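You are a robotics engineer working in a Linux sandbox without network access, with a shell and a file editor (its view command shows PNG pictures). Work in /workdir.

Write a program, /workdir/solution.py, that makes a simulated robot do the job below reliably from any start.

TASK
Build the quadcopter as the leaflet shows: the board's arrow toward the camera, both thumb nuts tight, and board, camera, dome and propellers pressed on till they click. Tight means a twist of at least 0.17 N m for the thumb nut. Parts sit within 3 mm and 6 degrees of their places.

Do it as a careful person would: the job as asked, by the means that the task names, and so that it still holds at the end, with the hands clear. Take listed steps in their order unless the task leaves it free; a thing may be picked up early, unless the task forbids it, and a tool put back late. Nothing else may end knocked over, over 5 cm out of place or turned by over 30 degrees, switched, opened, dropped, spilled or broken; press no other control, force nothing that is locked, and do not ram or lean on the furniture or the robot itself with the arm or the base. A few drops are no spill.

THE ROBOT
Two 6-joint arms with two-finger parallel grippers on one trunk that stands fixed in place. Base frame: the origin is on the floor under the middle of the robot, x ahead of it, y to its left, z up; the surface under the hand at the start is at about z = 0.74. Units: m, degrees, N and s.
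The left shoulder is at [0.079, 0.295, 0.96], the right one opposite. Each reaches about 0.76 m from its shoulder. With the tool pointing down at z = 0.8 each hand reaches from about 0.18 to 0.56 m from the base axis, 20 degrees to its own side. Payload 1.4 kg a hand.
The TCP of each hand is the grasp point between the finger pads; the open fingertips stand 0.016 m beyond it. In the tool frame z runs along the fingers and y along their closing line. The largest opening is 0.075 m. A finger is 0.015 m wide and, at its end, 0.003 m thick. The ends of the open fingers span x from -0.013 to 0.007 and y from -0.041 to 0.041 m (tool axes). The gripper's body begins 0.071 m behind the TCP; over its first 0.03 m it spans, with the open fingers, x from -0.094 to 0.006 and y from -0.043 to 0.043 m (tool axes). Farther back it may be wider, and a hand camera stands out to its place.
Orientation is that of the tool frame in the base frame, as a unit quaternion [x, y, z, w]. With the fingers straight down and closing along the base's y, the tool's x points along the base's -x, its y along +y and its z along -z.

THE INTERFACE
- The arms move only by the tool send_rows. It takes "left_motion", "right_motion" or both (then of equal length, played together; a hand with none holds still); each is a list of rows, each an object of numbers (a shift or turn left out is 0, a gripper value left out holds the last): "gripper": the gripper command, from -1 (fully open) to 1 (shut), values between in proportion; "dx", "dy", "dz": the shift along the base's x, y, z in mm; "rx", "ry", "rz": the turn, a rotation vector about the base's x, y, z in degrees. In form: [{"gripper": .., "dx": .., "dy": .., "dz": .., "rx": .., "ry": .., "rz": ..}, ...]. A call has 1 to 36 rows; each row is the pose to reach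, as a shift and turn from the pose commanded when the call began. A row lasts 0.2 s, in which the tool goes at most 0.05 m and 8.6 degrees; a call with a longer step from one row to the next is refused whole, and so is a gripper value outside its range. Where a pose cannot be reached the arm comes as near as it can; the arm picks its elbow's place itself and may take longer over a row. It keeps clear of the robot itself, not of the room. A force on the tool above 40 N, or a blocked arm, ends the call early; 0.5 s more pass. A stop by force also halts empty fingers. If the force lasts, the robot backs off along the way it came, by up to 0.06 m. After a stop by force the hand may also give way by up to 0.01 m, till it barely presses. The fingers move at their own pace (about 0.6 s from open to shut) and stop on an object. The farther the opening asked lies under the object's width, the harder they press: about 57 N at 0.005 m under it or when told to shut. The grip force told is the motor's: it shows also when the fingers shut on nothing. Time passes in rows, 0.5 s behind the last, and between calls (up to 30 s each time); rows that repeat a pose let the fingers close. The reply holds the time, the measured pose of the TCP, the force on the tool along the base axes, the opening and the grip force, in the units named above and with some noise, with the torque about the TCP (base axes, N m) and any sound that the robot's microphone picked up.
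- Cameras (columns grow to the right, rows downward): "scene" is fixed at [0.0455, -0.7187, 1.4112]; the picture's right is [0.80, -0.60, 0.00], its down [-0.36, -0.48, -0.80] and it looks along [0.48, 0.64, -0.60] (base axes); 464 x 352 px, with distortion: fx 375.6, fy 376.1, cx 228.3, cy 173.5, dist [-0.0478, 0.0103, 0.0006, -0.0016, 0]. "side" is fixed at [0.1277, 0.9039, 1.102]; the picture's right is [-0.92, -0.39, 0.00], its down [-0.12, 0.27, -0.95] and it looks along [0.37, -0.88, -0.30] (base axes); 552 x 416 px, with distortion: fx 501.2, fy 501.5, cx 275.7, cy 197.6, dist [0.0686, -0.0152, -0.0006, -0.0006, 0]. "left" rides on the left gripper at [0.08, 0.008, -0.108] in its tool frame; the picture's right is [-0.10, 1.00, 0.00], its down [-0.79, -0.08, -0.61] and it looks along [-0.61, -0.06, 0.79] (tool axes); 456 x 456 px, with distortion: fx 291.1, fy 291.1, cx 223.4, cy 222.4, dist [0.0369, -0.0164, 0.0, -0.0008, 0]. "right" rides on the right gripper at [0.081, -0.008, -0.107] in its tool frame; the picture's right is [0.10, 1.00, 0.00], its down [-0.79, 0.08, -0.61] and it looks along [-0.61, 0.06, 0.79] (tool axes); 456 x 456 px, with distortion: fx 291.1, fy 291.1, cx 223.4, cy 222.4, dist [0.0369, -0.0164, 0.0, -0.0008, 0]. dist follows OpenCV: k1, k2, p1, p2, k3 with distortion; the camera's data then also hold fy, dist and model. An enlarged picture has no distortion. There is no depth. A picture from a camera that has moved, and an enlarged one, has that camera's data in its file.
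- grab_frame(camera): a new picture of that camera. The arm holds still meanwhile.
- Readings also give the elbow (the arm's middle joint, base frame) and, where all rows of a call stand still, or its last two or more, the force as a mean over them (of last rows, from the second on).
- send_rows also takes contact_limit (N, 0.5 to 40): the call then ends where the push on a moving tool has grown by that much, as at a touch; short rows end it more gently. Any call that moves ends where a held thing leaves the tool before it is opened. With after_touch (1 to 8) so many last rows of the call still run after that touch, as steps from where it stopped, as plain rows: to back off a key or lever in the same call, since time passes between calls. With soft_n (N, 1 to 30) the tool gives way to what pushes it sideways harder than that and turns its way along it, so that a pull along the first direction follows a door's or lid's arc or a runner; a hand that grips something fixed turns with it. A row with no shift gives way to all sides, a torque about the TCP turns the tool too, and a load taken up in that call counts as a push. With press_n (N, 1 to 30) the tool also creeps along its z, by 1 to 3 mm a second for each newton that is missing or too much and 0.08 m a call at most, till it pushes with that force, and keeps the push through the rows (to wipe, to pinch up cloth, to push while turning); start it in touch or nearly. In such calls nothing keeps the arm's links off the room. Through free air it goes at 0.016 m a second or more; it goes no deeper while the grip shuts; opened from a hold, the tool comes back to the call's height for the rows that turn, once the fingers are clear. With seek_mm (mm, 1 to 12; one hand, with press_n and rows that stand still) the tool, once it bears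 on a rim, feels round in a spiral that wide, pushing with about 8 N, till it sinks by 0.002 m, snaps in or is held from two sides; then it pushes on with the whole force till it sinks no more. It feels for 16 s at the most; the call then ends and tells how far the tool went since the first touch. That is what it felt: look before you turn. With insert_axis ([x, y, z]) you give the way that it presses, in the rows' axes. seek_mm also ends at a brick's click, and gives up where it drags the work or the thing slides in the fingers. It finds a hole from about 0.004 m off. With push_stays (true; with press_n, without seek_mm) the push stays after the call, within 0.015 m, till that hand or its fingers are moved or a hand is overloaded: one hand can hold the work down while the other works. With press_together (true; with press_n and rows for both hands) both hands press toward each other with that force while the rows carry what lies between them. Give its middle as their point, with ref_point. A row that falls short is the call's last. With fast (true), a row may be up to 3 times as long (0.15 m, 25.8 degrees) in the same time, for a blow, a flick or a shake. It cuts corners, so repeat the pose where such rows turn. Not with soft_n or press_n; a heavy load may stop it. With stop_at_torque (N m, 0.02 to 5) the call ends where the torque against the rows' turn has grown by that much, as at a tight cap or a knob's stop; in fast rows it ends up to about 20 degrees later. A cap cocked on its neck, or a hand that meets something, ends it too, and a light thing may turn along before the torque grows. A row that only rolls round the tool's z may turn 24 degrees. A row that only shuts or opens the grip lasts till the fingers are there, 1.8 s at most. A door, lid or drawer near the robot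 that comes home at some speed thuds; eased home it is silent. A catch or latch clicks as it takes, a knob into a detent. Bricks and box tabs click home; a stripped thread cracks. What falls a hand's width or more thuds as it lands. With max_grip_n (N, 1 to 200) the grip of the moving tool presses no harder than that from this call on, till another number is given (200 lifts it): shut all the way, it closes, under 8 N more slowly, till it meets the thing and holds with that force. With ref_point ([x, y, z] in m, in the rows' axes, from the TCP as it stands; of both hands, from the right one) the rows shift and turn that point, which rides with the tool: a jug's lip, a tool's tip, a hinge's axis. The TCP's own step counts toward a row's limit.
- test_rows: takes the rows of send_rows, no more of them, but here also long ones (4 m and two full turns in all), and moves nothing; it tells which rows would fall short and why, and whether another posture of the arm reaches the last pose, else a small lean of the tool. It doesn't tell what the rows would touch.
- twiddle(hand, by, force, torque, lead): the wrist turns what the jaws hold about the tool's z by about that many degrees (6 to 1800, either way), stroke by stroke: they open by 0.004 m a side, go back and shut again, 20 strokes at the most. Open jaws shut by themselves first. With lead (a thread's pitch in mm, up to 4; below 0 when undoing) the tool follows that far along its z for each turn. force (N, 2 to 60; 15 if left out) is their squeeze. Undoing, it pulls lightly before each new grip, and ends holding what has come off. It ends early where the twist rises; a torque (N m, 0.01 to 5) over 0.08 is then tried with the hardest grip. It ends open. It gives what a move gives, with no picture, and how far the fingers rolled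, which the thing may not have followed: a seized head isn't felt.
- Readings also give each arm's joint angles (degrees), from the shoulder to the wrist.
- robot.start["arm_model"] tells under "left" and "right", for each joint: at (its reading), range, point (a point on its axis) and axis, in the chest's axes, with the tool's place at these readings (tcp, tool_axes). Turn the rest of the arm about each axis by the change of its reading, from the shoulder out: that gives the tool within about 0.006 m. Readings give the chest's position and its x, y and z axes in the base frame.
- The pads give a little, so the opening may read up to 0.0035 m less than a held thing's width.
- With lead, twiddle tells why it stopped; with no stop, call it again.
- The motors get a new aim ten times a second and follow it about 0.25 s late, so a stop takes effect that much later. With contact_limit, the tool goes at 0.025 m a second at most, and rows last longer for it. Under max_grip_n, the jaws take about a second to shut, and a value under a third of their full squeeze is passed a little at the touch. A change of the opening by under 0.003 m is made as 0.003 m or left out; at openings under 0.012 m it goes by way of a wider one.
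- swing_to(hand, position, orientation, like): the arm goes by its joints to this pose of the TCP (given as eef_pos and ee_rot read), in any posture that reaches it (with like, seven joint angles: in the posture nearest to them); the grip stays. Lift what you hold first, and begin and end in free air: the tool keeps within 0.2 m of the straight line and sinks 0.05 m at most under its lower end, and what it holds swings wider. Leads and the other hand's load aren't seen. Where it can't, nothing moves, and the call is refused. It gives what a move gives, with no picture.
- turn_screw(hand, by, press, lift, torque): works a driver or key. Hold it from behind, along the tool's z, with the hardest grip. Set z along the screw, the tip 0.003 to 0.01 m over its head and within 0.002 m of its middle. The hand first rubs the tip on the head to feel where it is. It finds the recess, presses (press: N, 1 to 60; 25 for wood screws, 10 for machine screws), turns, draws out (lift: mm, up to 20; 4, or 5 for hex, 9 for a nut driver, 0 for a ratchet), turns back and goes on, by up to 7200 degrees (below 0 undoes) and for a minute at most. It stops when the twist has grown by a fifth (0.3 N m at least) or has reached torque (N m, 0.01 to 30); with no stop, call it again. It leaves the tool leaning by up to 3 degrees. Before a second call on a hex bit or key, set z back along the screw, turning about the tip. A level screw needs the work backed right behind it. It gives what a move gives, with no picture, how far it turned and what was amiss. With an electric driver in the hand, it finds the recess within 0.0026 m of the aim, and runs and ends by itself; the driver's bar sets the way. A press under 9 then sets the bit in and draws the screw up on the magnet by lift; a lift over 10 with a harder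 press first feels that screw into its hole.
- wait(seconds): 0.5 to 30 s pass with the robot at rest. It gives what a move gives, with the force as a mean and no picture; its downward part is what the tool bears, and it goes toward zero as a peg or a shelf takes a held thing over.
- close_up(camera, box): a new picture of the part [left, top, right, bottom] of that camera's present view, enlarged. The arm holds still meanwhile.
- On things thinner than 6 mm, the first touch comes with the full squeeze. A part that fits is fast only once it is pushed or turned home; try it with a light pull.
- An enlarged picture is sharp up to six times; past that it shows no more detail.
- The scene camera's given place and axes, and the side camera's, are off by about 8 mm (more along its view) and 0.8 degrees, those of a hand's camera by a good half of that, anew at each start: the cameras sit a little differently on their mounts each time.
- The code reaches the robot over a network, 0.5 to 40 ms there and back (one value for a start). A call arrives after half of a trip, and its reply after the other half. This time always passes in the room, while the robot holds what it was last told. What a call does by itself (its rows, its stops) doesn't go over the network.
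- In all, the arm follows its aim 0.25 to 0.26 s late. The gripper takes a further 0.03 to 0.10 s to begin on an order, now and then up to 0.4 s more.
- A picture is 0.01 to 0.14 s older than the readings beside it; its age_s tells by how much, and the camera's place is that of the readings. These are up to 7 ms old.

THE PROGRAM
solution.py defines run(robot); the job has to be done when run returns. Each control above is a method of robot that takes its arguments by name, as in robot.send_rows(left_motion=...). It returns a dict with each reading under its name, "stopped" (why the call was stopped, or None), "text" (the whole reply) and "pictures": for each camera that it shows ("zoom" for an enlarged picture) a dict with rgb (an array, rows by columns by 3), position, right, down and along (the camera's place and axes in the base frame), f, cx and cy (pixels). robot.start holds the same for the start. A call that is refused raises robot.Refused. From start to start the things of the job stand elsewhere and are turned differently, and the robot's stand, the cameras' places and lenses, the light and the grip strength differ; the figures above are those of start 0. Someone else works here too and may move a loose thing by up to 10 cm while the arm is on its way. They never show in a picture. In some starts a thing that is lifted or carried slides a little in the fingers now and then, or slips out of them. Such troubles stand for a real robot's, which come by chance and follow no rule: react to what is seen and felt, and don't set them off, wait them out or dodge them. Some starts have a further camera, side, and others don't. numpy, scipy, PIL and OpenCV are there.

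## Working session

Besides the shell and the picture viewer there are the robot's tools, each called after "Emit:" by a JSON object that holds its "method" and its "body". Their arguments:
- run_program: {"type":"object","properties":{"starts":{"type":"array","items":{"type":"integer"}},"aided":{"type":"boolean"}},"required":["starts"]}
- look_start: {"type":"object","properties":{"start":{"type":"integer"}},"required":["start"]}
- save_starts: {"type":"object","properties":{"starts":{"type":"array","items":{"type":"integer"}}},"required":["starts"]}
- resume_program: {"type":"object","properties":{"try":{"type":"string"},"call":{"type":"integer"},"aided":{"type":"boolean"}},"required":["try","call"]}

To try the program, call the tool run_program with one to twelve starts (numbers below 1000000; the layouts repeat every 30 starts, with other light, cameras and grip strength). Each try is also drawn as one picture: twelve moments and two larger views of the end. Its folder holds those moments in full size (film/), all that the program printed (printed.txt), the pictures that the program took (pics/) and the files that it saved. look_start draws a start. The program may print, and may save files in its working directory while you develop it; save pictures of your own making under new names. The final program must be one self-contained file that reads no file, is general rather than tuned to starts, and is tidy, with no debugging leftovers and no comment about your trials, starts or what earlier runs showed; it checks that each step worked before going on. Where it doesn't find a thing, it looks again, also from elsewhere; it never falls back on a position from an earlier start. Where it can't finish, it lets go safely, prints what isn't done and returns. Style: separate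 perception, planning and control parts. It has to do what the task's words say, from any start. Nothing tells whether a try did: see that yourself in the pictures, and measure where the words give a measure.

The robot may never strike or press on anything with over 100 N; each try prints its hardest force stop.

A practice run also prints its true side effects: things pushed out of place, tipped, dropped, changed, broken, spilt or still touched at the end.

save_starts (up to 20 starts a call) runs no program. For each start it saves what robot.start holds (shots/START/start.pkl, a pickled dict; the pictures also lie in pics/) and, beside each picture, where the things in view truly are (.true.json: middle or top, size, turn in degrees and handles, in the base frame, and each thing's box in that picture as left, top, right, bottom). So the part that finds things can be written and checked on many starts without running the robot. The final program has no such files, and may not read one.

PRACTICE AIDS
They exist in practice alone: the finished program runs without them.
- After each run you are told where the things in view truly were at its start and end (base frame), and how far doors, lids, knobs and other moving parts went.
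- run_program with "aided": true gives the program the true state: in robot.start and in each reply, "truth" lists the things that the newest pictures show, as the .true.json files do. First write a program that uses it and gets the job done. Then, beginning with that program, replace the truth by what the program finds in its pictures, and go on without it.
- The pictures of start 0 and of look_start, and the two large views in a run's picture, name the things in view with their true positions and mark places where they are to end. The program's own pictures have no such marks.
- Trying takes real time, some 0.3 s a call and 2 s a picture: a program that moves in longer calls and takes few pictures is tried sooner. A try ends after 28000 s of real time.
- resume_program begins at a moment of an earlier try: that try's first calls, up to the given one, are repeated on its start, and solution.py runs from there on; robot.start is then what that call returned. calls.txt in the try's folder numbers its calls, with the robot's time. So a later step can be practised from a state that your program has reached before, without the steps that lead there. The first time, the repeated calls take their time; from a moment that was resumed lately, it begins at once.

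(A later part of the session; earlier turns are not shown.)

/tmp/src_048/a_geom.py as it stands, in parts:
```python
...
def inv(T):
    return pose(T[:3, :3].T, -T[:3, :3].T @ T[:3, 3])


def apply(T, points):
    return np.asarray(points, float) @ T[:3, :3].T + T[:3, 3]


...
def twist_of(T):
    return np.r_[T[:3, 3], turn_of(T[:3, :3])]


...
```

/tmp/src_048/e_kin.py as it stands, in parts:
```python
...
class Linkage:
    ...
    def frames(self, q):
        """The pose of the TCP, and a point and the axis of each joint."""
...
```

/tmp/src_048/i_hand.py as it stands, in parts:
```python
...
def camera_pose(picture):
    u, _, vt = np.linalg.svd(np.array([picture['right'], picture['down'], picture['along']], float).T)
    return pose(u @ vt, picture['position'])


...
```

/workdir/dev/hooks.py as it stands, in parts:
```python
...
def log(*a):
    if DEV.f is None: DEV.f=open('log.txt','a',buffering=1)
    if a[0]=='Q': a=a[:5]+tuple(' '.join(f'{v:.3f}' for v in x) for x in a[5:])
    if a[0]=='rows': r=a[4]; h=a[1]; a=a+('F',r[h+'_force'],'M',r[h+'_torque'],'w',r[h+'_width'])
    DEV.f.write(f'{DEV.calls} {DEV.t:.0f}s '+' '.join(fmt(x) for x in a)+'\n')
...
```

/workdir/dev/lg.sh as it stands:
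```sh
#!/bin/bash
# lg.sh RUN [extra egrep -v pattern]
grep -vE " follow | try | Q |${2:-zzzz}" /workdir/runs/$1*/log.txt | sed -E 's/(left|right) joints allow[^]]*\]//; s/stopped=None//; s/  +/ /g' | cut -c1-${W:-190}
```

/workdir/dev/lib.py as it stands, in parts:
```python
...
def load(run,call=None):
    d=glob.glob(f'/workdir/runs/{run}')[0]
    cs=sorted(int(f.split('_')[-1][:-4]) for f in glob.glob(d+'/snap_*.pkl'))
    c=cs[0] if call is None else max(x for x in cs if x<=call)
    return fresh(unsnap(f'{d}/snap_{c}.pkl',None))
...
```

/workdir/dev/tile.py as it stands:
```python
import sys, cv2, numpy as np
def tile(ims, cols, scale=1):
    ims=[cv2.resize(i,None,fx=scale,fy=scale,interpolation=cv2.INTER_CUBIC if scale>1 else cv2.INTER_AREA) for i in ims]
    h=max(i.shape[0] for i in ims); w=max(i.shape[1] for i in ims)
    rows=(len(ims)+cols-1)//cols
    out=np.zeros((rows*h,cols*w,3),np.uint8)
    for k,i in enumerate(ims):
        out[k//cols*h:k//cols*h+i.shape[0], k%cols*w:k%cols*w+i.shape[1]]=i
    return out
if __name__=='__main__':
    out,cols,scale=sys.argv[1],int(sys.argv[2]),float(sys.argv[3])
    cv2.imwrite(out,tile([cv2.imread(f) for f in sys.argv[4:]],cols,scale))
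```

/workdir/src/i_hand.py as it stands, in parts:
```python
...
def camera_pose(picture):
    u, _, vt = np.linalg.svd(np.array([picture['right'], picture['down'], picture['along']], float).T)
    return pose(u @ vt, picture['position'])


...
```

View /workdir/v/a.png

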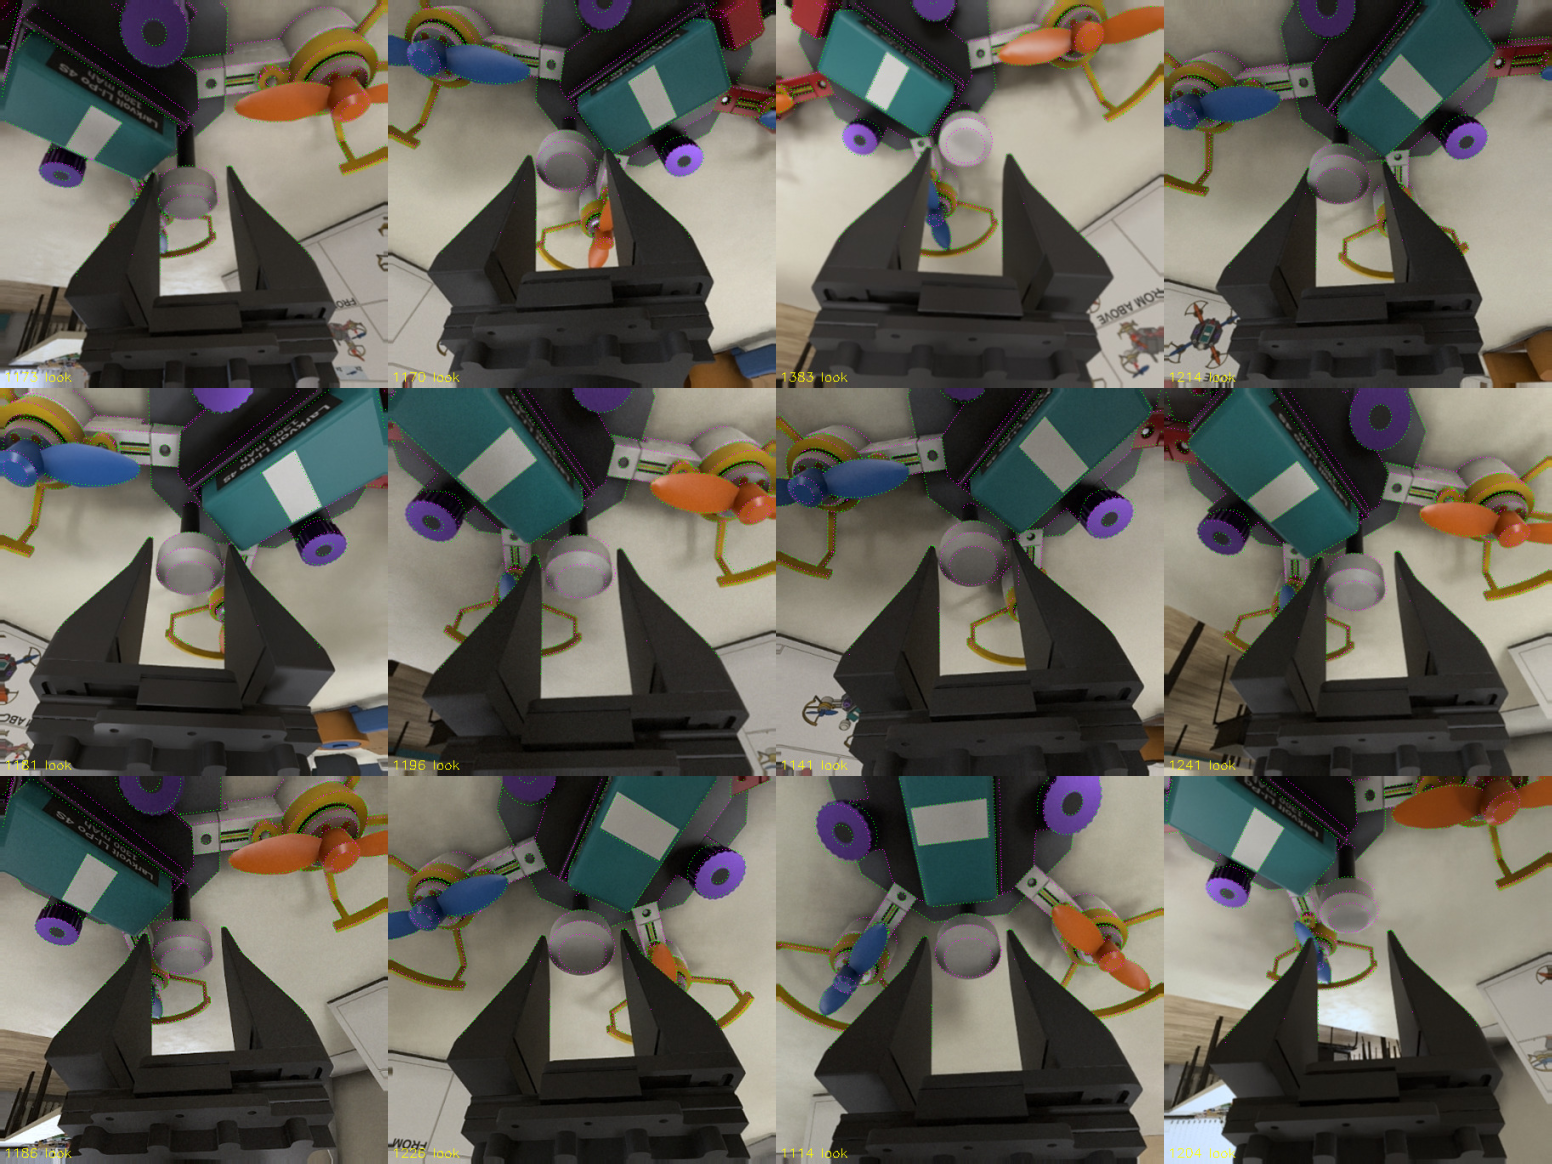

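```bash
cd /workdir; export OMP_NUM_THREADS=1; W=220 dev/lg.sh 048_start182 zzzz | awk '($1>=627 && $1<=635)||($1>=648 && $1<=655)' | grep -E " Q " ; grep -E "^(62[7-9]|63[0-4]) " runs/048_start182/log.txt | grep " Q " | cut -c1-200;  W=150 dev/lg.sh 048_start181 zzzz | awk '$1>=1140 && $1<=1345' | grep -E "MOVE|SETBACK|HOVER|SEEN|gripped|askew|DOWN" | cut -c1-110; W=150 dev/lg.sh 048_start190 zzzz | awk '$1>=880 && $1<=925' | grep -E "MOVE|SETBACK|held|LOST"
```

```text
627 647s Q left True True False -26.876 26.251 104.846 49.283 4.461 -109.395 -27.041 26.047 105.477 48.579 5.258 -109.894 -1.000 1.000 1.000 -1.000 1.000 -1.000 -0.094 -0.214 -0.154 0.262 0.206 -0.085
630 649s Q left True True False -26.821 28.305 107.057 45.030 4.466 -109.371 -27.000 27.723 108.080 44.547 4.918 -109.680 1.000 1.000 1.000 -1.000 -1.000 1.000 -0.069 -0.183 -0.214 0.322 0.146 -0.025 
633 650s Q left True True False -26.734 31.483 108.879 40.032 4.394 -109.312 -26.670 28.764 109.300 42.107 5.258 -108.786 1.000 1.000 1.000 -1.000 -1.000 1.000 -0.042 -0.123 -0.274 0.382 0.086 0.021 0
1142 1207s MOVE teal battery right 7.49 tilt 32.00 [59.78 -9.49] [ 51. -22.] 90.00 aside
1152 1216s gripped teal battery 36.60 36.70
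1153 1217s SETBACK the right hand was stopped
1157 1219s MOVE teal battery right 8.09 tilt 24.00 [58.54 -9.61] [ 47. -22.] 90.00 aside
1167 1227s gripped teal battery 36.60 36.70
1176 1233s DOWN -0.54
1179 1235s MOVE teal battery right 0.13 tilt 0.00 [ 46.94 -22.01] [40.02 -0.3 ] 89.89 seat
1186 1240s gripped teal battery 36.60 36.70
1198 1247s HOVER teal battery [-1.35 0.24 13.78 -0.16 0.41 0.09] [0. 0.]
1200 1248s SEEN teal battery [-1.18 0.33 12.66 -0.11 0.33 0.05]
1203 1250s HOVER teal battery [-0.17 -0.61 13.97 -0.05 0.45 0. ] [0.21 0.69]
1205 1252s SEEN teal battery [-0.54 -1.87 12.94 -0.25 0.17 -0.04]
1208 1253s HOVER teal battery [ 0.18 -1.53 16.95 -0.23 -0.14 -0.1 ] [-0.48 0.9 ]
1210 1255s SEEN teal battery [-0.22 -0.67 13.17 -0.14 0.06 -0.2 ]
1213 1256s HOVER teal battery [ 2.62 -1.24 17.09 -0.25 -0.11 0.18] [-0.22 1.54]
1215 1258s SEEN teal battery [ 2.36 -0.95 13.45 -0.33 -0.19 -0.11]
1218 1259s HOVER teal battery [-0.91 2.46 13.82 0.09 0.18 -0.15] [-1.6 0.44]
1220 1261s SEEN teal battery [-0.53 2.68 12.45 0.32 0.05 -0.1 ]
1223 1262s HOVER teal battery [ 0.78 -1.27 13.71 -0.13 0.22 -0.04] [0.35 0.14]
1225 1264s SEEN teal battery [ 0.89 -1.84 13.01 -0.21 0.08 -0.11]
1228 1266s HOVER teal battery [ 1.9 0.09 15.16 -0.03 0.23 -0.01] [-0.88 1.47]
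1230 1267s SEEN teal battery [ 1.62 0.21 13.21 -0.08 0.22 -0.03]
1233 1269s HOVER teal battery [-2.73 1.17 14.02 -0.07 0.08 -0.04] [-1.16 -0.67]
1235 1270s SEEN teal battery [-2.36 1.6 12.77 -0.01 0.14 0.1 ]
1238 1272s HOVER teal battery [ 1.43 -2.74 13.8 -0.4 0.12 -0.17] [0.71 0.95]
1240 1273s SEEN teal battery [ 1.54 -2.88 12.85 -0.24 -0.25 0.19]
1243 1275s HOVER teal battery [ 1.13 1.73 14.09 -0.12 0.09 -0.14] [-1.96 0.93]
1245 1276s SEEN teal battery [ 1.01 1.64 12.98 -0.12 0.16 -0.15]
1248 1278s HOVER teal battery [ 0.08 -0.63 13.55 -0.01 0.12 0.05] [-0. -1.]
1250 1280s SEEN teal battery [ 0.86 -0.37 13.02 -0.07 -0.08 0.19]
1253 1281s HOVER teal battery [ 4.02 -3.42 16.7 -0.24 -0.14 -0.07] [-0.14 1.7 ]
1255 1283s SEEN teal battery [ 4.39 -4.05 13.59 -0.52 -0.44 -0.04]
1258 1284s HOVER teal battery [ 0.01 0.76 14.47 0.21 0.21 -0.19] [-2.37 -0.91]
1260 1286s SEEN teal battery [ 0.41 0.88 13.19 -0.09 -0.33 -0.17]
1263 1287s HOVER teal battery [ 0.93 -1.92 15.82 -0.26 0.06 -0.14] [ 0.86 -0.54]
1265 1289s SEEN teal battery [ 0.89 -2.41 12.95 -0.11 -0.19 -0.24]
1268 1290s HOVER teal battery [ 2.57 -0.09 13.73 -0.04 -0.08 -0.02] [-2.09 1.36]
1270 1292s SEEN teal battery [ 2.42 -0.39 12.95 -0.26 -0.48 -0.12]
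1273 1294s HOVER teal battery [-1.9 1.5 14.02 0.02 0.17 0.08] [-1.33 -2.32]
1275 1295s SEEN teal battery [-1.59 1.63 12.76 0.05 0.2 0.12]
1276 1296s SETBACK the teal battery does not go in
1277 1297s MOVE teal battery right 0.46 tilt 0.25 [40.19 -0.17] [ 41. -22.] 90.00 aside
1284 1303s DOWN -0.00
1287 1304s MOVE teal battery right 1.49 tilt 16.00 [ 40.91 -22.01] [39.99 -0.19] 89.20 seat
1294 1309s gripped teal battery 36.60 36.70
1306 1316s HOVER teal battery [-1.46 1.85 13.55 0.36 0.22 0. ] [0. 0.]
1308 1317s SEEN teal battery [-1.04 1.61 12.99 0.31 0.26 -0. ]
1311 1319s HOVER teal battery [ 0.29 -0.21 17.75 0.01 0.01 0.01] [0.96 0.6 ]
1313 1320s SEEN teal battery [-1.05 1.43 13.21 0.22 0.05 0.03]
1316 1322s HOVER teal battery [ 1.15 -1.39 16.98 -0.04 0.18 -0.17] [1.49 0.97]
1318 1323s SEEN teal battery [ 1.38 -2.12 13.3 -0.08 0.16 0.19]
1321 1325s HOVER teal battery [ 1.79 -2.24 18.75 0.27 0.18 -0.14] [1.36 1.19]
1323 1326s SEEN teal battery [ 1.82 -1.97 13.28 0.27 0.26 -0.11]
1326 1328s HOVER teal battery [ 0.13 0.85 17.37 0.28 0.18 -0.07] [-0.24 0.21]
1329 1331s SEEN teal battery [-0.38 0.95 0.41 0.1 0.3 -0.16]
1333 1333s MOVE white dome right 9.50 tilt 48.00 [60.53 0.49] [ 43. -20.] 0.00 aside
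1343 1344s gripped white dome 32.60 34.10
881 920s held yellow guard 0.87 631.40 [ 0.8 -0.2 0.45 -0.15 0.08 0.8 ] free 0.87 [ 0.88 -0.2 0.58 -0.18 0. 0.82]
885 922s MOVE yellow guard left 8.97 tilt 16.00 [57.77 15.45] [27.62 9.42] 130.96 seat
897 938s held yellow guard 0.85 707.20 [-0.28 -0.02 -0.02 0.04 0.17 0.16] free 0.86 [-0.3 -0.04 -0.04 0.03 0.18 0.16]
901 941s held yellow guard 0.86 701.40 [-0.26 -0.02 -0.02 0.03 0.19 0.18] free 0.86 [-0.26 -0.02 -0.01 0.03 0.2 0.19]
901 941s SETBACK there is no room for the yellow guard
901 941s MOVE yellow guard left 1.80 tilt 16.08 [27.98 9.38] [53. 30.] 120.00 aside
905 946s held yellow guard 0.86 703.60 [-0.28 -0.01 -0.01 0.03 0.23 0.17] free 0.86 [-0.29 -0.02 -0.02 0.02 0.23 0.17]
907 947s held yellow guard 0.87 702.40 [-0.29 -0.04 -0.05 0.01 0.22 0.18] free 0.86 [-0.31 -0.05 -0.06 -0. 0.23 0.19]
911 950s MOVE yellow guard left 1.46 tilt 0.00 [52.93 30.03] [27.69 9.34] 130.78 seat
920 957s held yellow guard 0.87 712.60 [-1.9 0.01 0.5 -0.05 0.29 -0.39] free 0.87 [-1.87 0.01 0.59 -0.04 0.25 -0.4 ]
924 960s held yellow guard 0.86 722.00 [-1.91 -0.02 0.51 -0.08 0.28 -0.37] free 0.86 [-1.87 -0.04 0.62 -0.13 0.26 -0.35]
925 960s held yellow guard 0.86 724.60 [-1.91 -0.01 0.51 -0.06 0.28 -0.39] free 0.86 [-1.87 -0.05 0.63 -0.14 0.25 -0.33]
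```

View /workdir/runs/048_start188/film.png

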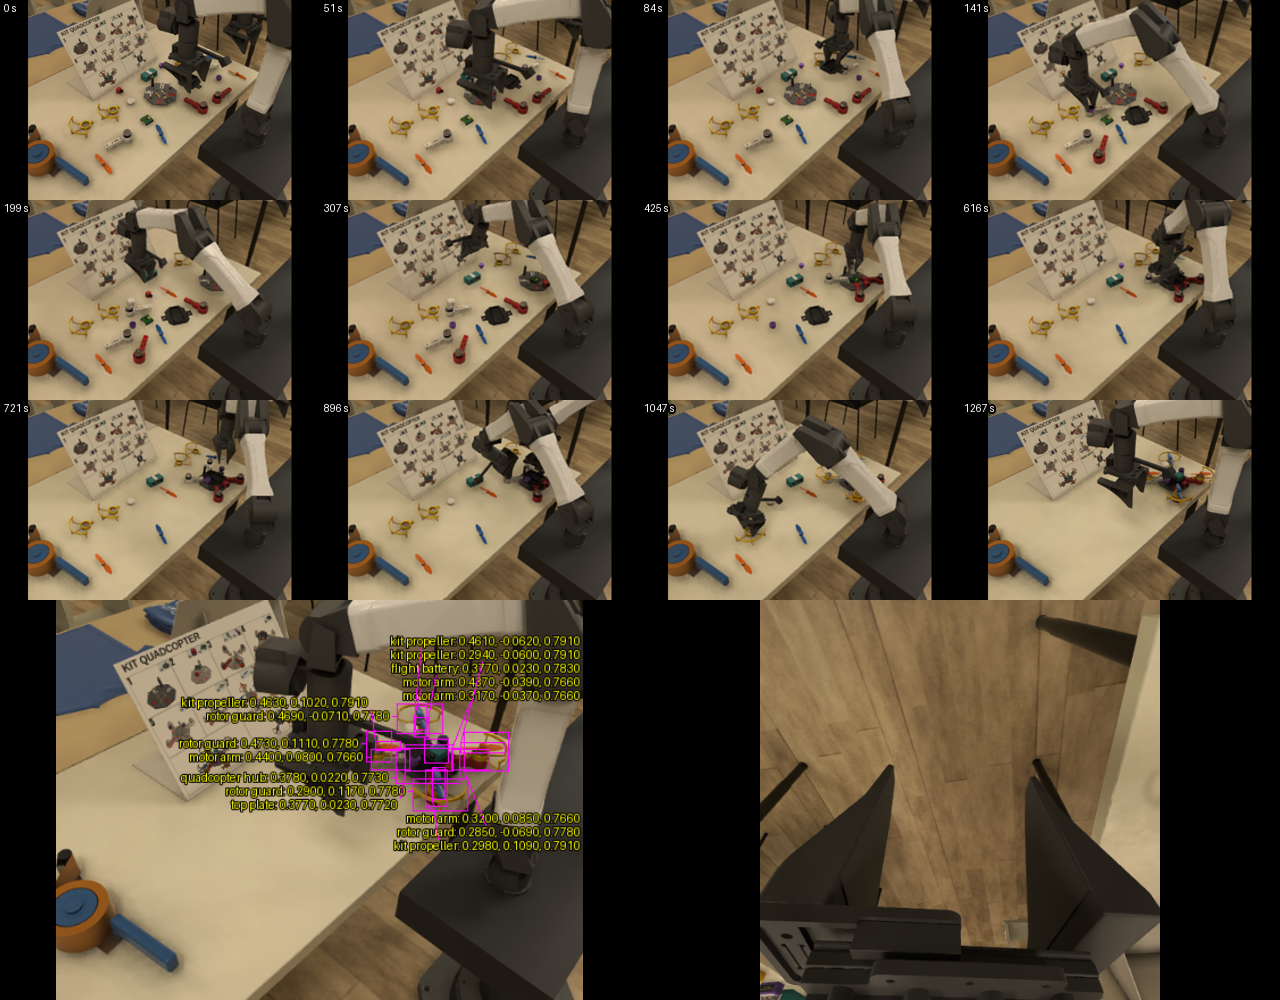

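```bash
cd /workdir; ls shots | tr '\n' ' '; ls shots/0 shots/0/pics; python3 -c "
import json
d=json.load(open('shots/0/pics/000_scene.true.json')) if __import__('os').path.exists('shots/0/pics/000_scene.true.json') else None
print(json.dumps(d)[:1500])"; ls v | tr '\n' ' '; grep -n "ARM_COLOURS\s*=\|PROP_COLOURS\s*=" -r src
```

```text
0 1 10 11 12 13 14 15 16 17 18 19 2 20 21 22 23 24 25 26 27 28 29 3 4 5 6 7 8 83 9 shots/0:
pics
start.pkl

shots/0/pics:
000_left.json
000_left.png
000_left.true.json
000_right.json
000_right.png
000_right.true.json
000_scene.json
000_scene.png
000_scene.true.json
000_side.json
000_side.png
000_side.true.json
{"time_s": 0.0, "things": [{"name": "quadcopter hub", "centre": [0.515, 0.034, 0.773], "size": [0.136, 0.136, 0.067], "yaw": 179.0, "tilt": 0, "foot_top_z": [0.74, 0.807], "box": [176, 158, 225, 190]}, {"name": "motor arm", "centre": [0.477, -0.193, 0.765], "size": [0.106, 0.041, 0.051], "yaw": -165.0, "tilt": 0, "foot_top_z": [0.74, 0.791], "box": [222, 207, 253, 239]}, {"name": "rotor guard", "centre": [0.454, -0.354, 0.754], "size": [0.094, 0.111, 0.028], "yaw": 132.0, "tilt": 0, "foot_top_z": [0.74, 0.768], "box": [253, 244, 295, 289]}, {"name": "motor arm", "centre": [0.459, 0.146, 0.765], "size": [0.106, 0.041, 0.051], "yaw": -178.0, "tilt": 0, "foot_top_z": [0.74, 0.791], "box": [148, 151, 181, 173]}, {"name": "rotor guard", "centre": [0.621, 0.267, 0.754], "size": [0.094, 0.111, 0.028], "yaw": 89.0, "tilt": 0, "foot_top_z": [0.74, 0.768], "box": [173, 119, 201, 139]}, {"name": "motor arm", "centre": [0.481, 0.264, 0.765], "size": [0.106, 0.041, 0.051], "yaw": 92.0, "tilt": 0, "foot_top_z": [0.74, 0.791], "box": [145, 135, 164, 151]}, {"name": "rotor guard", "centre": [0.596, 0.393, 0.754], "size": [0.094, 0.111, 0.028], "yaw":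 -78.0, "tilt": 0, "foot_top_z": [0.74, 0.768], "box": [156, 109, 179, 125]}, {"name": "motor arm", "centre": [0.634, -0.167, 0.765], "size": [0.106, 0.041, 0.051], "yaw": -113.0, "tilt": 0, "foot_top_z": [0.74, 0.791], "box": [268, 178, 289, 209]}, {"name": "rotor guard", "centre": [0.678, -0.345, 0.754], "size": [0.094, 0.111, 0.028], "yaw": -7
src/c_parts.py:9:ARM_COLOURS = {45: 'white', 135: 'white', 225: 'red', 315: 'red'}
src/c_parts.py:10:PROP_COLOURS = {45: 'blue', 135: 'orange', 225: 'blue', 315: 'orange'}
```

```bash
cd /workdir; ls runs | head -12 | tr '\n' ' '; for d in runs/00[0-3]*; do echo "$d $(ls $d/pics 2>/dev/null | wc -l) $(ls $d/*.png $d/*.jpg 2>/dev/null | wc -l)"; done | head -20; ls pics | head; python3 -c "
import json,glob
for f in glob.glob('shots/0/pics/*.true.json'): print(f,sorted({t['name'] for t in json.load(open(f))['things']}))"
```

```text
003_start0 004_start0 005_start0 006_start0 007_start0 008_start5 009_start5 009_start6 009_start7 010_start0 010_start1 010_start10 runs/003_start0 0 1
shots/0/pics/000_side.true.json ['control board', 'flight battery', 'kit propeller', 'motor arm', 'quadcopter hub', 'rotor guard', 'top plate']
shots/0/pics/000_scene.true.json ['control board', 'flight battery', 'kit propeller', 'motor arm', 'quadcopter hub', 'rotor guard', 'top plate']
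shots/0/pics/000_right.true.json ['control board', 'flight battery', 'kit propeller', 'motor arm', 'quadcopter hub', 'rotor guard', 'top plate']
shots/0/pics/000_left.true.json ['control board', 'flight battery', 'kit propeller', 'motor arm', 'quadcopter hub', 'rotor guard', 'top plate']
```

```bash
cd /workdir; export OMP_NUM_THREADS=1; cat > /tmp/lf.py <<'E'
exec(open('/workdir/dev/lib.py').read())
run=sys.argv[1]; out=[]
for f in glob.glob(f'runs/{run}/pics/*_left.json')+glob.glob(f'runs/{run}/pics/*_right.json'):
    p=json.load(open(f)); q=apply(inv(camera_pose(p)),np.array([.8,0.02,.85]))
    if q[2]>0: u=q[:2]/q[2]*p['f']+(p['cx'],p['cy']); out.append((np.hypot(u[0]-228,u[1]-150)+300*q[2],f))
out.sort(); cv2.imwrite('v/a.png',tile([cv2.imread(f[:-4]+'png') for _,f in out[:8]],4)); print([f for _,f in out[:8]])
E
python3 /tmp/lf.py 048_start183
```

```text
['runs/048_start183/pics/653_left.json', 'runs/048_start183/pics/021_left.json', 'runs/048_start183/pics/068_right.json', 'runs/048_start183/pics/1007_right.json', 'runs/048_start183/pics/1000_right.json', 'runs/048_start183/pics/890_right.json', 'runs/048_start183/pics/907_right.json', 'runs/048_start183/pics/900_right.json']
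```

View /workdir/v/a.png

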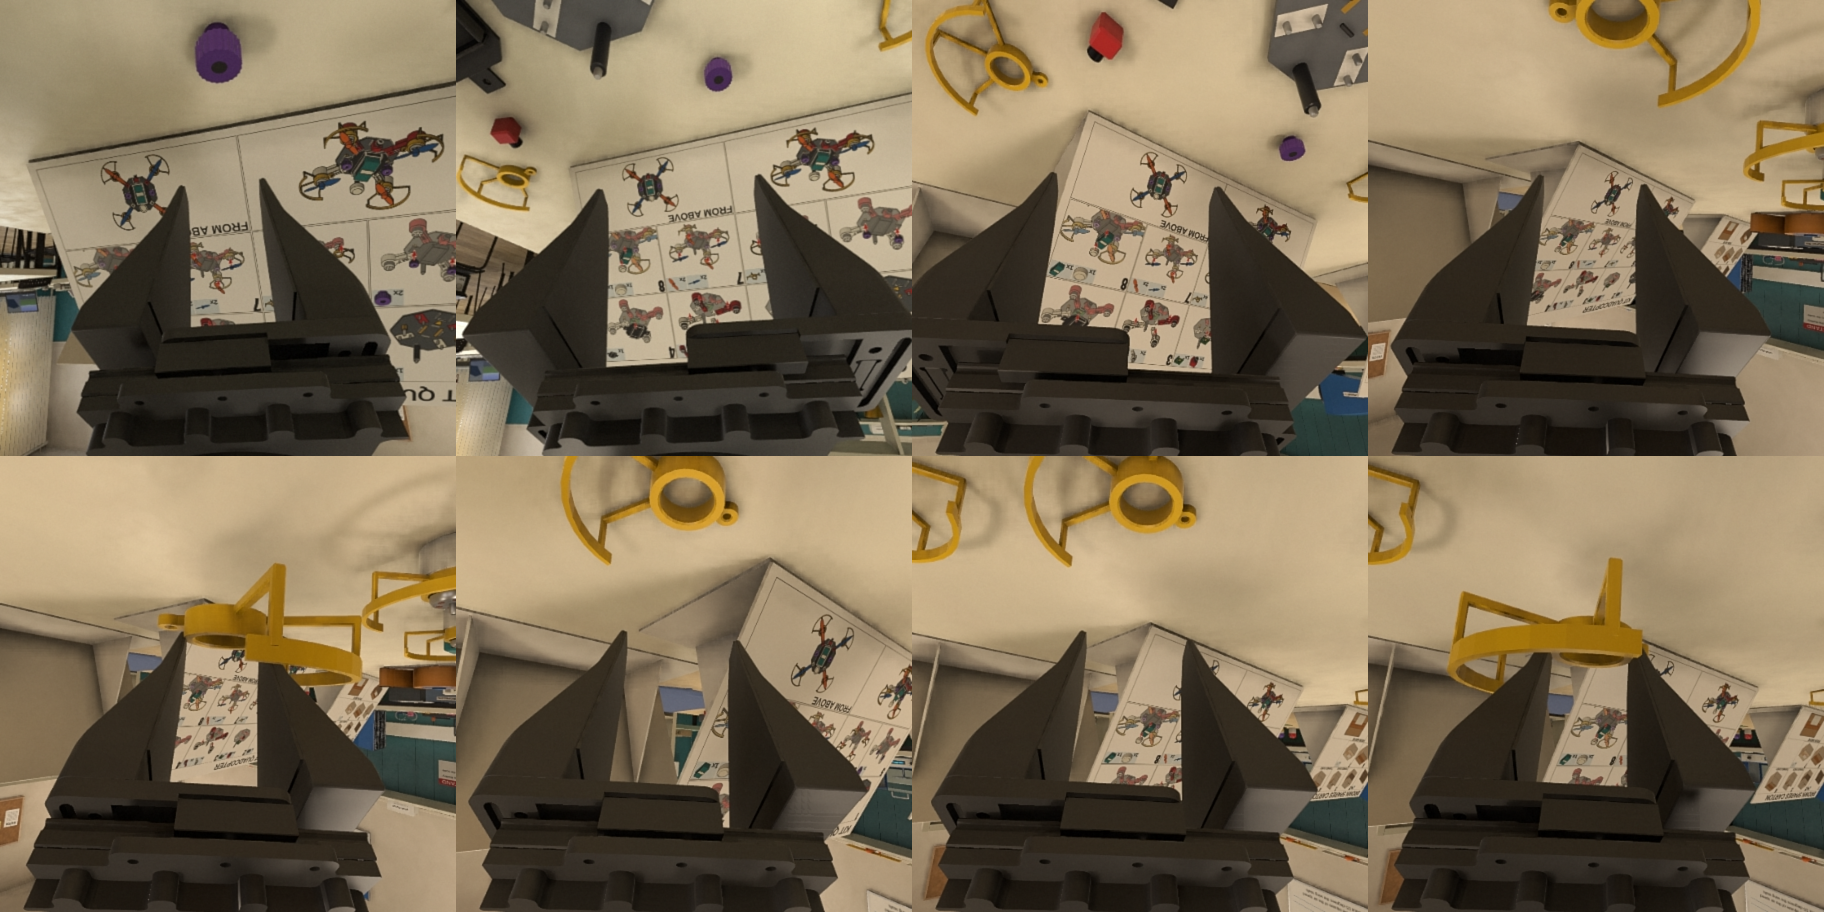

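```bash
cd /workdir; export OMP_NUM_THREADS=1; cat > /tmp/lf2.py <<'E'
exec(open('/workdir/dev/lib.py').read())
ref=cv2.imread('runs/048_start183/pics/021_left.png'); up=lambda im:cv2.resize(im,None,fx=2,fy=2,interpolation=cv2.INTER_CUBIC)
m=np.zeros((912,912),np.uint8); cv2.fillPoly(m,[np.array([(125,172),(455,105),(455,300),(305,175),(310,320),(155,360),(150,190)])*2],255)
S=cv2.SIFT_create(); k0,d0=S.detectAndCompute(up(ref),m); bf=cv2.BFMatcher()
# panel corners in the reference (upright order)
src=np.float32([(250,212),(150,225),(138,166),(245,148)])*2; dst=np.float32([(0,0),(220,0),(220,200),(0,200)]); H0=cv2.getPerspectiveTransform(src,dst)
runs={}
for d in sorted(glob.glob('runs/04[568]_*')): runs[int(d.split('start')[1])%30]=d
ims=[]
for lay,d in sorted(runs.items())[int(sys.argv[1])::2]:
    c=[]
    for f in glob.glob(d+'/pics/*_left.json')+glob.glob(d+'/pics/*_right.json'):
        p=json.load(open(f))
        if p['along'][0]>.45 and p['position'][0]>.36: c.append(f)
    best=None
    for f in c[:45]:
        im=up(cv2.imread(f[:-4]+'png')); k,de=S.detectAndCompute(im,None)
        g=[a for a,b in bf.knnMatch(d0,de,k=2) if a.distance<.75*b.distance]
        if len(g)<12: continue
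        P=np.float32([k0[a.queryIdx].pt for a in g]); H,inl=cv2.findHomography(np.float32([k[a.trainIdx].pt for a in g]),P,cv2.RANSAC,5)
        if H is None: continue
        q=cv2.perspectiveTransform(P[inl[:,0]>0][None],H0)[0]; n=np.sum((q>0).all(1)&(q<200).all(1))
        if best is None or n>best[0]: best=(n,cv2.warpPerspective(im,H0@H,(220,200),flags=cv2.INTER_CUBIC))
    w=best[1] if best else np.zeros((200,220,3),np.uint8); w=np.clip(w/np.percentile(w.reshape(-1,3),80,axis=0).clip(1)*225,0,255).astype(np.uint8).copy(); cv2.putText(w,str(lay),(2,196),0,.6,(0,0,255),2); cv2.imwrite(f'/tmp/lf_{lay:02d}.png',w)
E
rm -f /tmp/lf_*.png; (python3 /tmp/lf2.py 0 & python3 /tmp/lf2.py 1; wait); python3 dev/tile.py v/a.png 8 1 /tmp/lf_*.png
```

```text
Traceback (most recent call last):
  File "/tmp/lf2.py", line 22, in <module>
    q=cv2.perspectiveTransform(P[inl[:,0]>0][None],H0)[0]; n=np.sum((q>0).all(1)&(q<200).all(1))
      ~~~~~~~~~~~~~~~~~~~~~~~~~~~~~~~~~~~~~~~~~~~~~~~~^^^
TypeError: 'NoneType' object is not subscriptable
```

View /workdir/v/a.png

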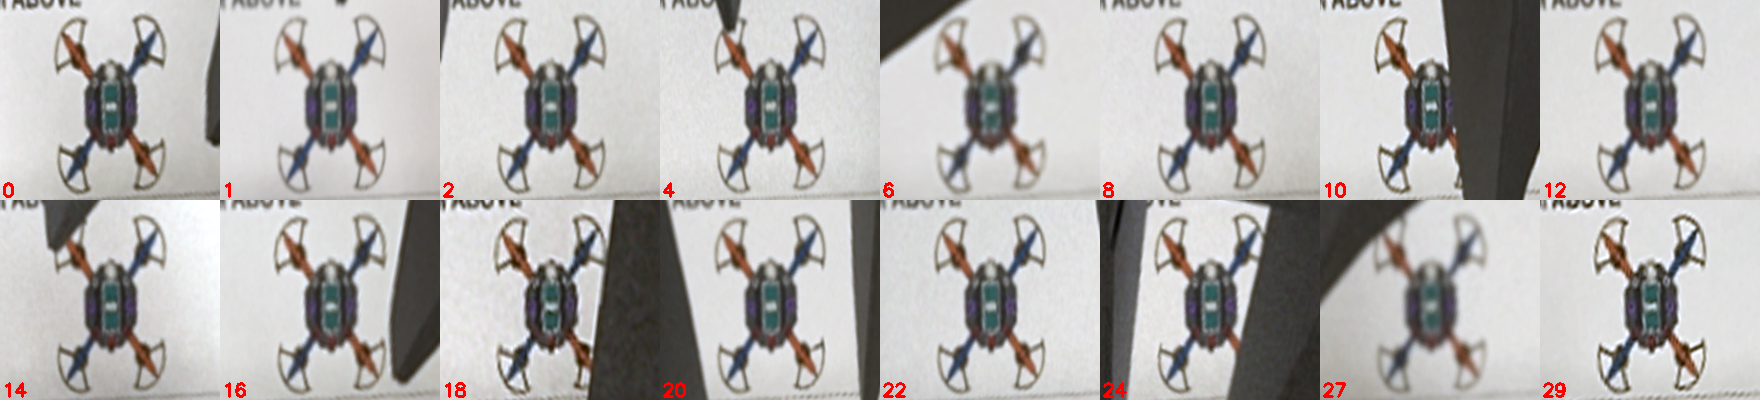

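```bash
cd /workdir; export OMP_NUM_THREADS=1; cat > /tmp/q3.py <<'E'
exec(open('/workdir/dev/lib.py').read())
import re
for d in sorted(glob.glob('runs/048_*')):
    run=os.path.basename(d); b=load(run); L=[l.split() for l in open(d+'/log.txt')]; out=[]
    for i,w in enumerate(L):
        if w[2]=='Q' and L[i-2][2]=='misfit' and L[i-2][4]=='nut' and L[i-1][2]=='rows' and L[i+1][2]=='rows' and int(L[i-1][4])<=3 and any(x[2]=='TURN' or 'slipped' in x for x in L[i:i+7]):
            h=b.hands[0 if w[3]=='left' else 1]; A=h.linkage.frames(np.array(w[7:13],float))[0]; B=h.linkage.frames(np.array(w[13:19],float))[0]
            out.append(str((twist_of(inv(A)@B)/U)[:3].round(1)))
    print(run,' '.join(out))
E
python3 /tmp/q3.py; d=runs/048_start182; ls $d/o062[6-9]* $d/o063[0-4]* $d/o065[0-4]*;  python3 dev/tile.py v/a.png 4 0.9 $d/o0631_look.jpg $d/o0632_seat.jpg $d/o0652_look.jpg $d/o0653_seat.jpg
```

```text
048_start178 [ 0.3 -0.2 -0.3] [-0.8 -0.5  0.5] [ 1.1  0.4 -0.4] [-1.7 -0.8  0.7]
048_start179 [-0.2 -0.   0. ] [-0.8  0.5  1.3] [-0.4 -0.2  0.5] [-0.3  0.4 -0.3]
048_start181 [-0.5  0.3 -0.1] [-0.5 -0.1  0.9] [0.1 0.6 0.1] [-0.2 -0.8  1.1] [-0.1  0.9  0.6] [-1.7 -0.8 -0.5] [-1.8  0.2  0.8] [-0.1 -0.3  0.8]
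048_start182 [-0.   0.  -1.7] [  1.7   5.3 -15.2] [-0.3  3.   4.5] [-1.4  0.9  2. ] [ 0.6 -0.5  0.9]
048_start183 [0.  0.4 1.1] [-0.9  0.   1.3] [ 0.3 -0.3 -0.7] [0.3 1.1 0. ] [-0.2  1.4  0.4] [ 0.3 -0.1 -1.6] [-0.5  1.2 -0.3] [ 0.   1.  -0.1] [ 0.  -0.4 -0.3] [ 0.3  0.1 -0.4]
048_start184 [-0.7  1.3  0.5] [ 0.1  0.4 -0. ] [-0.3 -0.9 -0.2] [-0.3  0.6  0.9] [-1.1 -1.1 -0.6] [-1.1  0.1  0.2] [-1.3 -0.   0.3] [-0.3 -0.6 -0.8] [-1.5 -0.4 -0.1] [-1.1 -0.4 -0.6]
048_start185 [-0.6  0.8 -0. ] [ 0.5 -1.1  0.3] [-0.  -0.6 -0.8] [-0.1 -0.4  0.4] [-1.3 -0.3  0.9] [-0.7  0.5  0.4] [-0.1 -0.1  0.3] [0.3 0.2 0.4] [-0.  -0.9 -1.3]
048_start188 [ 0.4 -0.3 -1. ] [-0.9  0.3 -1.2] [-0.3  0.9  0.6] [-0.1 -0.5 -0.1]
048_start189 [ 0.7  0.7 -0.7] [-0.7  0.6 -0.2] [ 0.9 -0.6 -0.6] [0.  0.9 0.3] [ 1.  -0.1  0.7] [-1.   1.3  0.7] [-0.5 -0.1 -0.3] [ 0.3 -0.9 -0.3] [-0.   0.9  0.1]
048_start190 [ 0.4 -0.7  0. ] [-2.1  1.3  1.5] [-0.8 -0.5  0.3] [-1.   0.6  0.6]
048_start191 [ 0.2  1.4 -1. ] [-1.8  0.3  0.5] [-0.2 -0.3 -0.7] [-0.2  0.9  1.3] [ 0.4 -0.  -0.5] [ 0.5 -0.3  0.7] [-0.3  1.  -0. ]
048_start192 [0.5 0.1 0.1] [-0.2  0.7  1.1] [-1.4 -1.6 -0.9] [ 1.  -1.1 -1.4] [1.2 0.8 1. ] [-1.3 -0.6 -0.9]
runs/048_start182/o0629_look.jpg
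runs/048_start182/o0631_look.jpg
runs/048_start182/o0632_seat.jpg
runs/048_start182/o0650_look.jpg
runs/048_start182/o0652_look.jpg
runs/048_start182/o0653_seat.jpg
```

View /workdir/v/a.png

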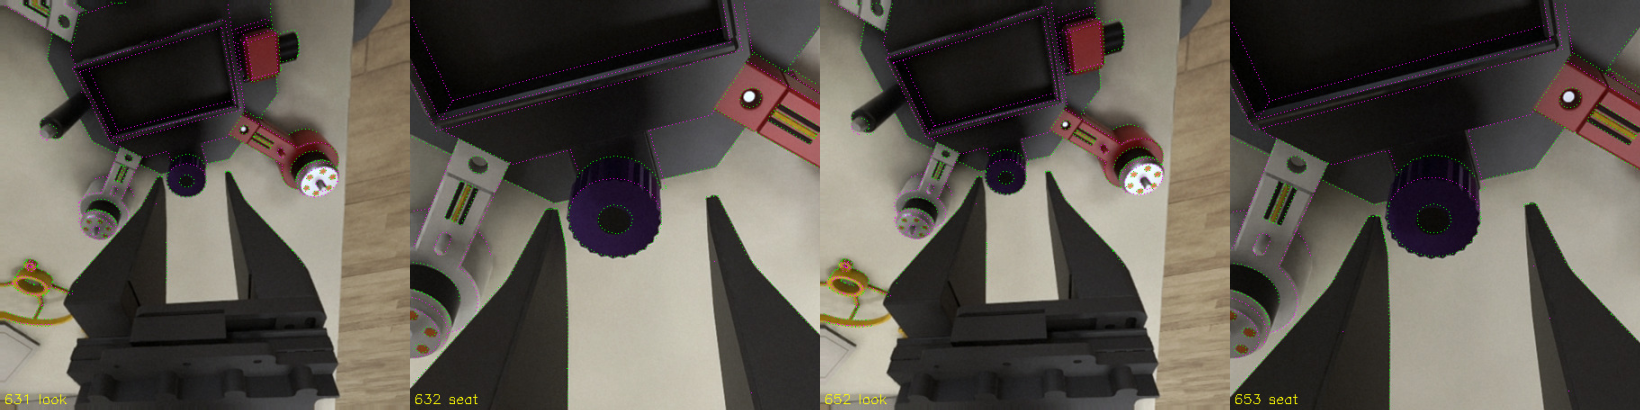

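```bash
cd /workdir; n=$(grep -m1 "hardest at" runs/048_start181/log.txt | cut -d' ' -f1); echo $n; W=330 dev/lg.sh 048_start181 zzzz | awk -v n=$n '$1>=n-14 && $1<=n+6' | grep -vE " Q | follow " | cut -c1-330; for d in runs/04[568]_*; do grep -m1 "hardest at" $d/log.txt | awk -v d=$d '{print d,$0}' | cut -c1-260; done
```

```text
1381
1368 1364s held white dome 0.73 96.00 [-0.5 -0.04 0.29 -0.37 0.31 -0.37] free 0.73 [-0.66 -0.08 0.56 -0.51 0.39 -1.65]
1369 1364s held white dome 0.74 96.20 [-0.48 -0.08 0.26 -0.42 0.25 -0.24] free 0.74 [-0.64 -0.08 0.49 -0.42 0.44 -1.63]
1370 1366s rows right 1 {} F [6.5, 4.6, 0.1] M [0.03, 0.0, 0.01] w 0.03
1372 1366s held white dome 0.74 97.40 [-0.49 -0.1 0.28 -0.49 0.25 -0.04] free 0.74 [-0.63 -0.09 0.48 -0.47 0.44 -0.88]
1373 1367s rows right 2 {} F [-2.3, -1.4, -0.3] M [-0.01, 0.03, 0.01] w 0.03
1374 1367s held white dome 0.73 91.60 [-0.51 -0. 0.18 -0.15 0.5 -0.07] free 0.73 [-0.64 -0. 0.36 -0.15 0.64 -1.68]
1374 1367s HOVER white dome [-0.53 -0.32 11.15 0.07 0.27 0.04] [0. 0.]
1375 1368s rows right 3 {} F [7.8, 5.8, 1.0] M [0.0, 0.08, -0.04] w 0.03
1375 1368s TAP 1.21 [ 0.98 0.33 3.67 0.04 -0.28 -0.07]
1376 1369s rows right 2 {} F [0.4, 0.0, -0.1] M [0.04, -0.01, 0.01] w 0.03
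1376 1369s TAP -1.00 [ 0.03 -0.47 1.1 -0.13 0.02 0.02]
1377 1369s held white dome 0.72 94.20 [-0.52 0.02 0.24 -0.1 0.44 -0.02] free 0.73 [-0.67 0.04 0.48 0.02 0.56 -1.16]
1377 1369s SEEN white dome [-0.22 0.15 1.15 -0.26 -0.04 0.11]
1378 1372s rows right 12 {'press_n': 15, 'insert_axis': [0, 0, -1], 'push_stays': True} F [5.5, 0.8, 12.6] M [-0.18, 0.11, -0.02] w 0.03
1378 1372s PRESS 15 False [5.5, 0.8, 12.6] [-0.16 0.4 -1.82 0.3 0.84 0.08]
1379 1375s rows right 12 {'press_n': 23, 'insert_axis': [0, 0, -1], 'push_stays': True} heard=snap F [1.7, -2.1, 20.9] M [-0.44, 0.31, -0.06] w 0.03
1379 1375s PRESS 23 True [1.7, -2.1, 20.9] [-0.21 0.36 -4.98 0.47 1.47 -0.19]
1380 1378s rows right 12 {'press_n': 1, 'insert_axis': [0, 0, -1], 'push_stays': True} F [-0.7, -2.8, 8.0] M [-0.13, 0.19, 0.03] w 0.03
1381 1379s rows right 1 {} stopped=stopped in row 1 (right hand): the force on the tool passed its limit at 40 N (the readings are from after the stop); the commanded pose is now the measured one stops so far=1, the hardest at 40 N stopped in row 1 (right hand)=the force on the tool passed its limit at 40 N (the readings are fro
1382 1380s rows right 2 {} stops so far=1, the hardest at 40 N F [-0.5, -0.7, -1.5] M [0.04, -0.01, 0.05] w 0.04
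1384 1380s misfit white dome 0.69 104.60 [-0.21 0.06 0.72 -0.04 0.16 0.49]
1384 1380s SNAP 1384
1386 1385s rows right 15 {} stops so far=1, the hardest at 40 N F [6.6, -2.0, 2.1] M [-0.06, 0.01, -0.1] w 0.07
runs/045_start203 296 280s rows left 1 {} stopped=stopped in row 1 (left hand): the force on the tool passed its limit at 40 N (the readings are from after the stop); the commanded pose is now the measured one  left joints allow a turn about the tool's z of=[1
runs/048_start181 1381 1379s rows right 1 {} stopped=stopped in row 1 (right hand): the force on the tool passed its limit at 40 N (the readings are from after the stop); the commanded pose is now the measured one  right joints allow a turn about the tool's z 
```

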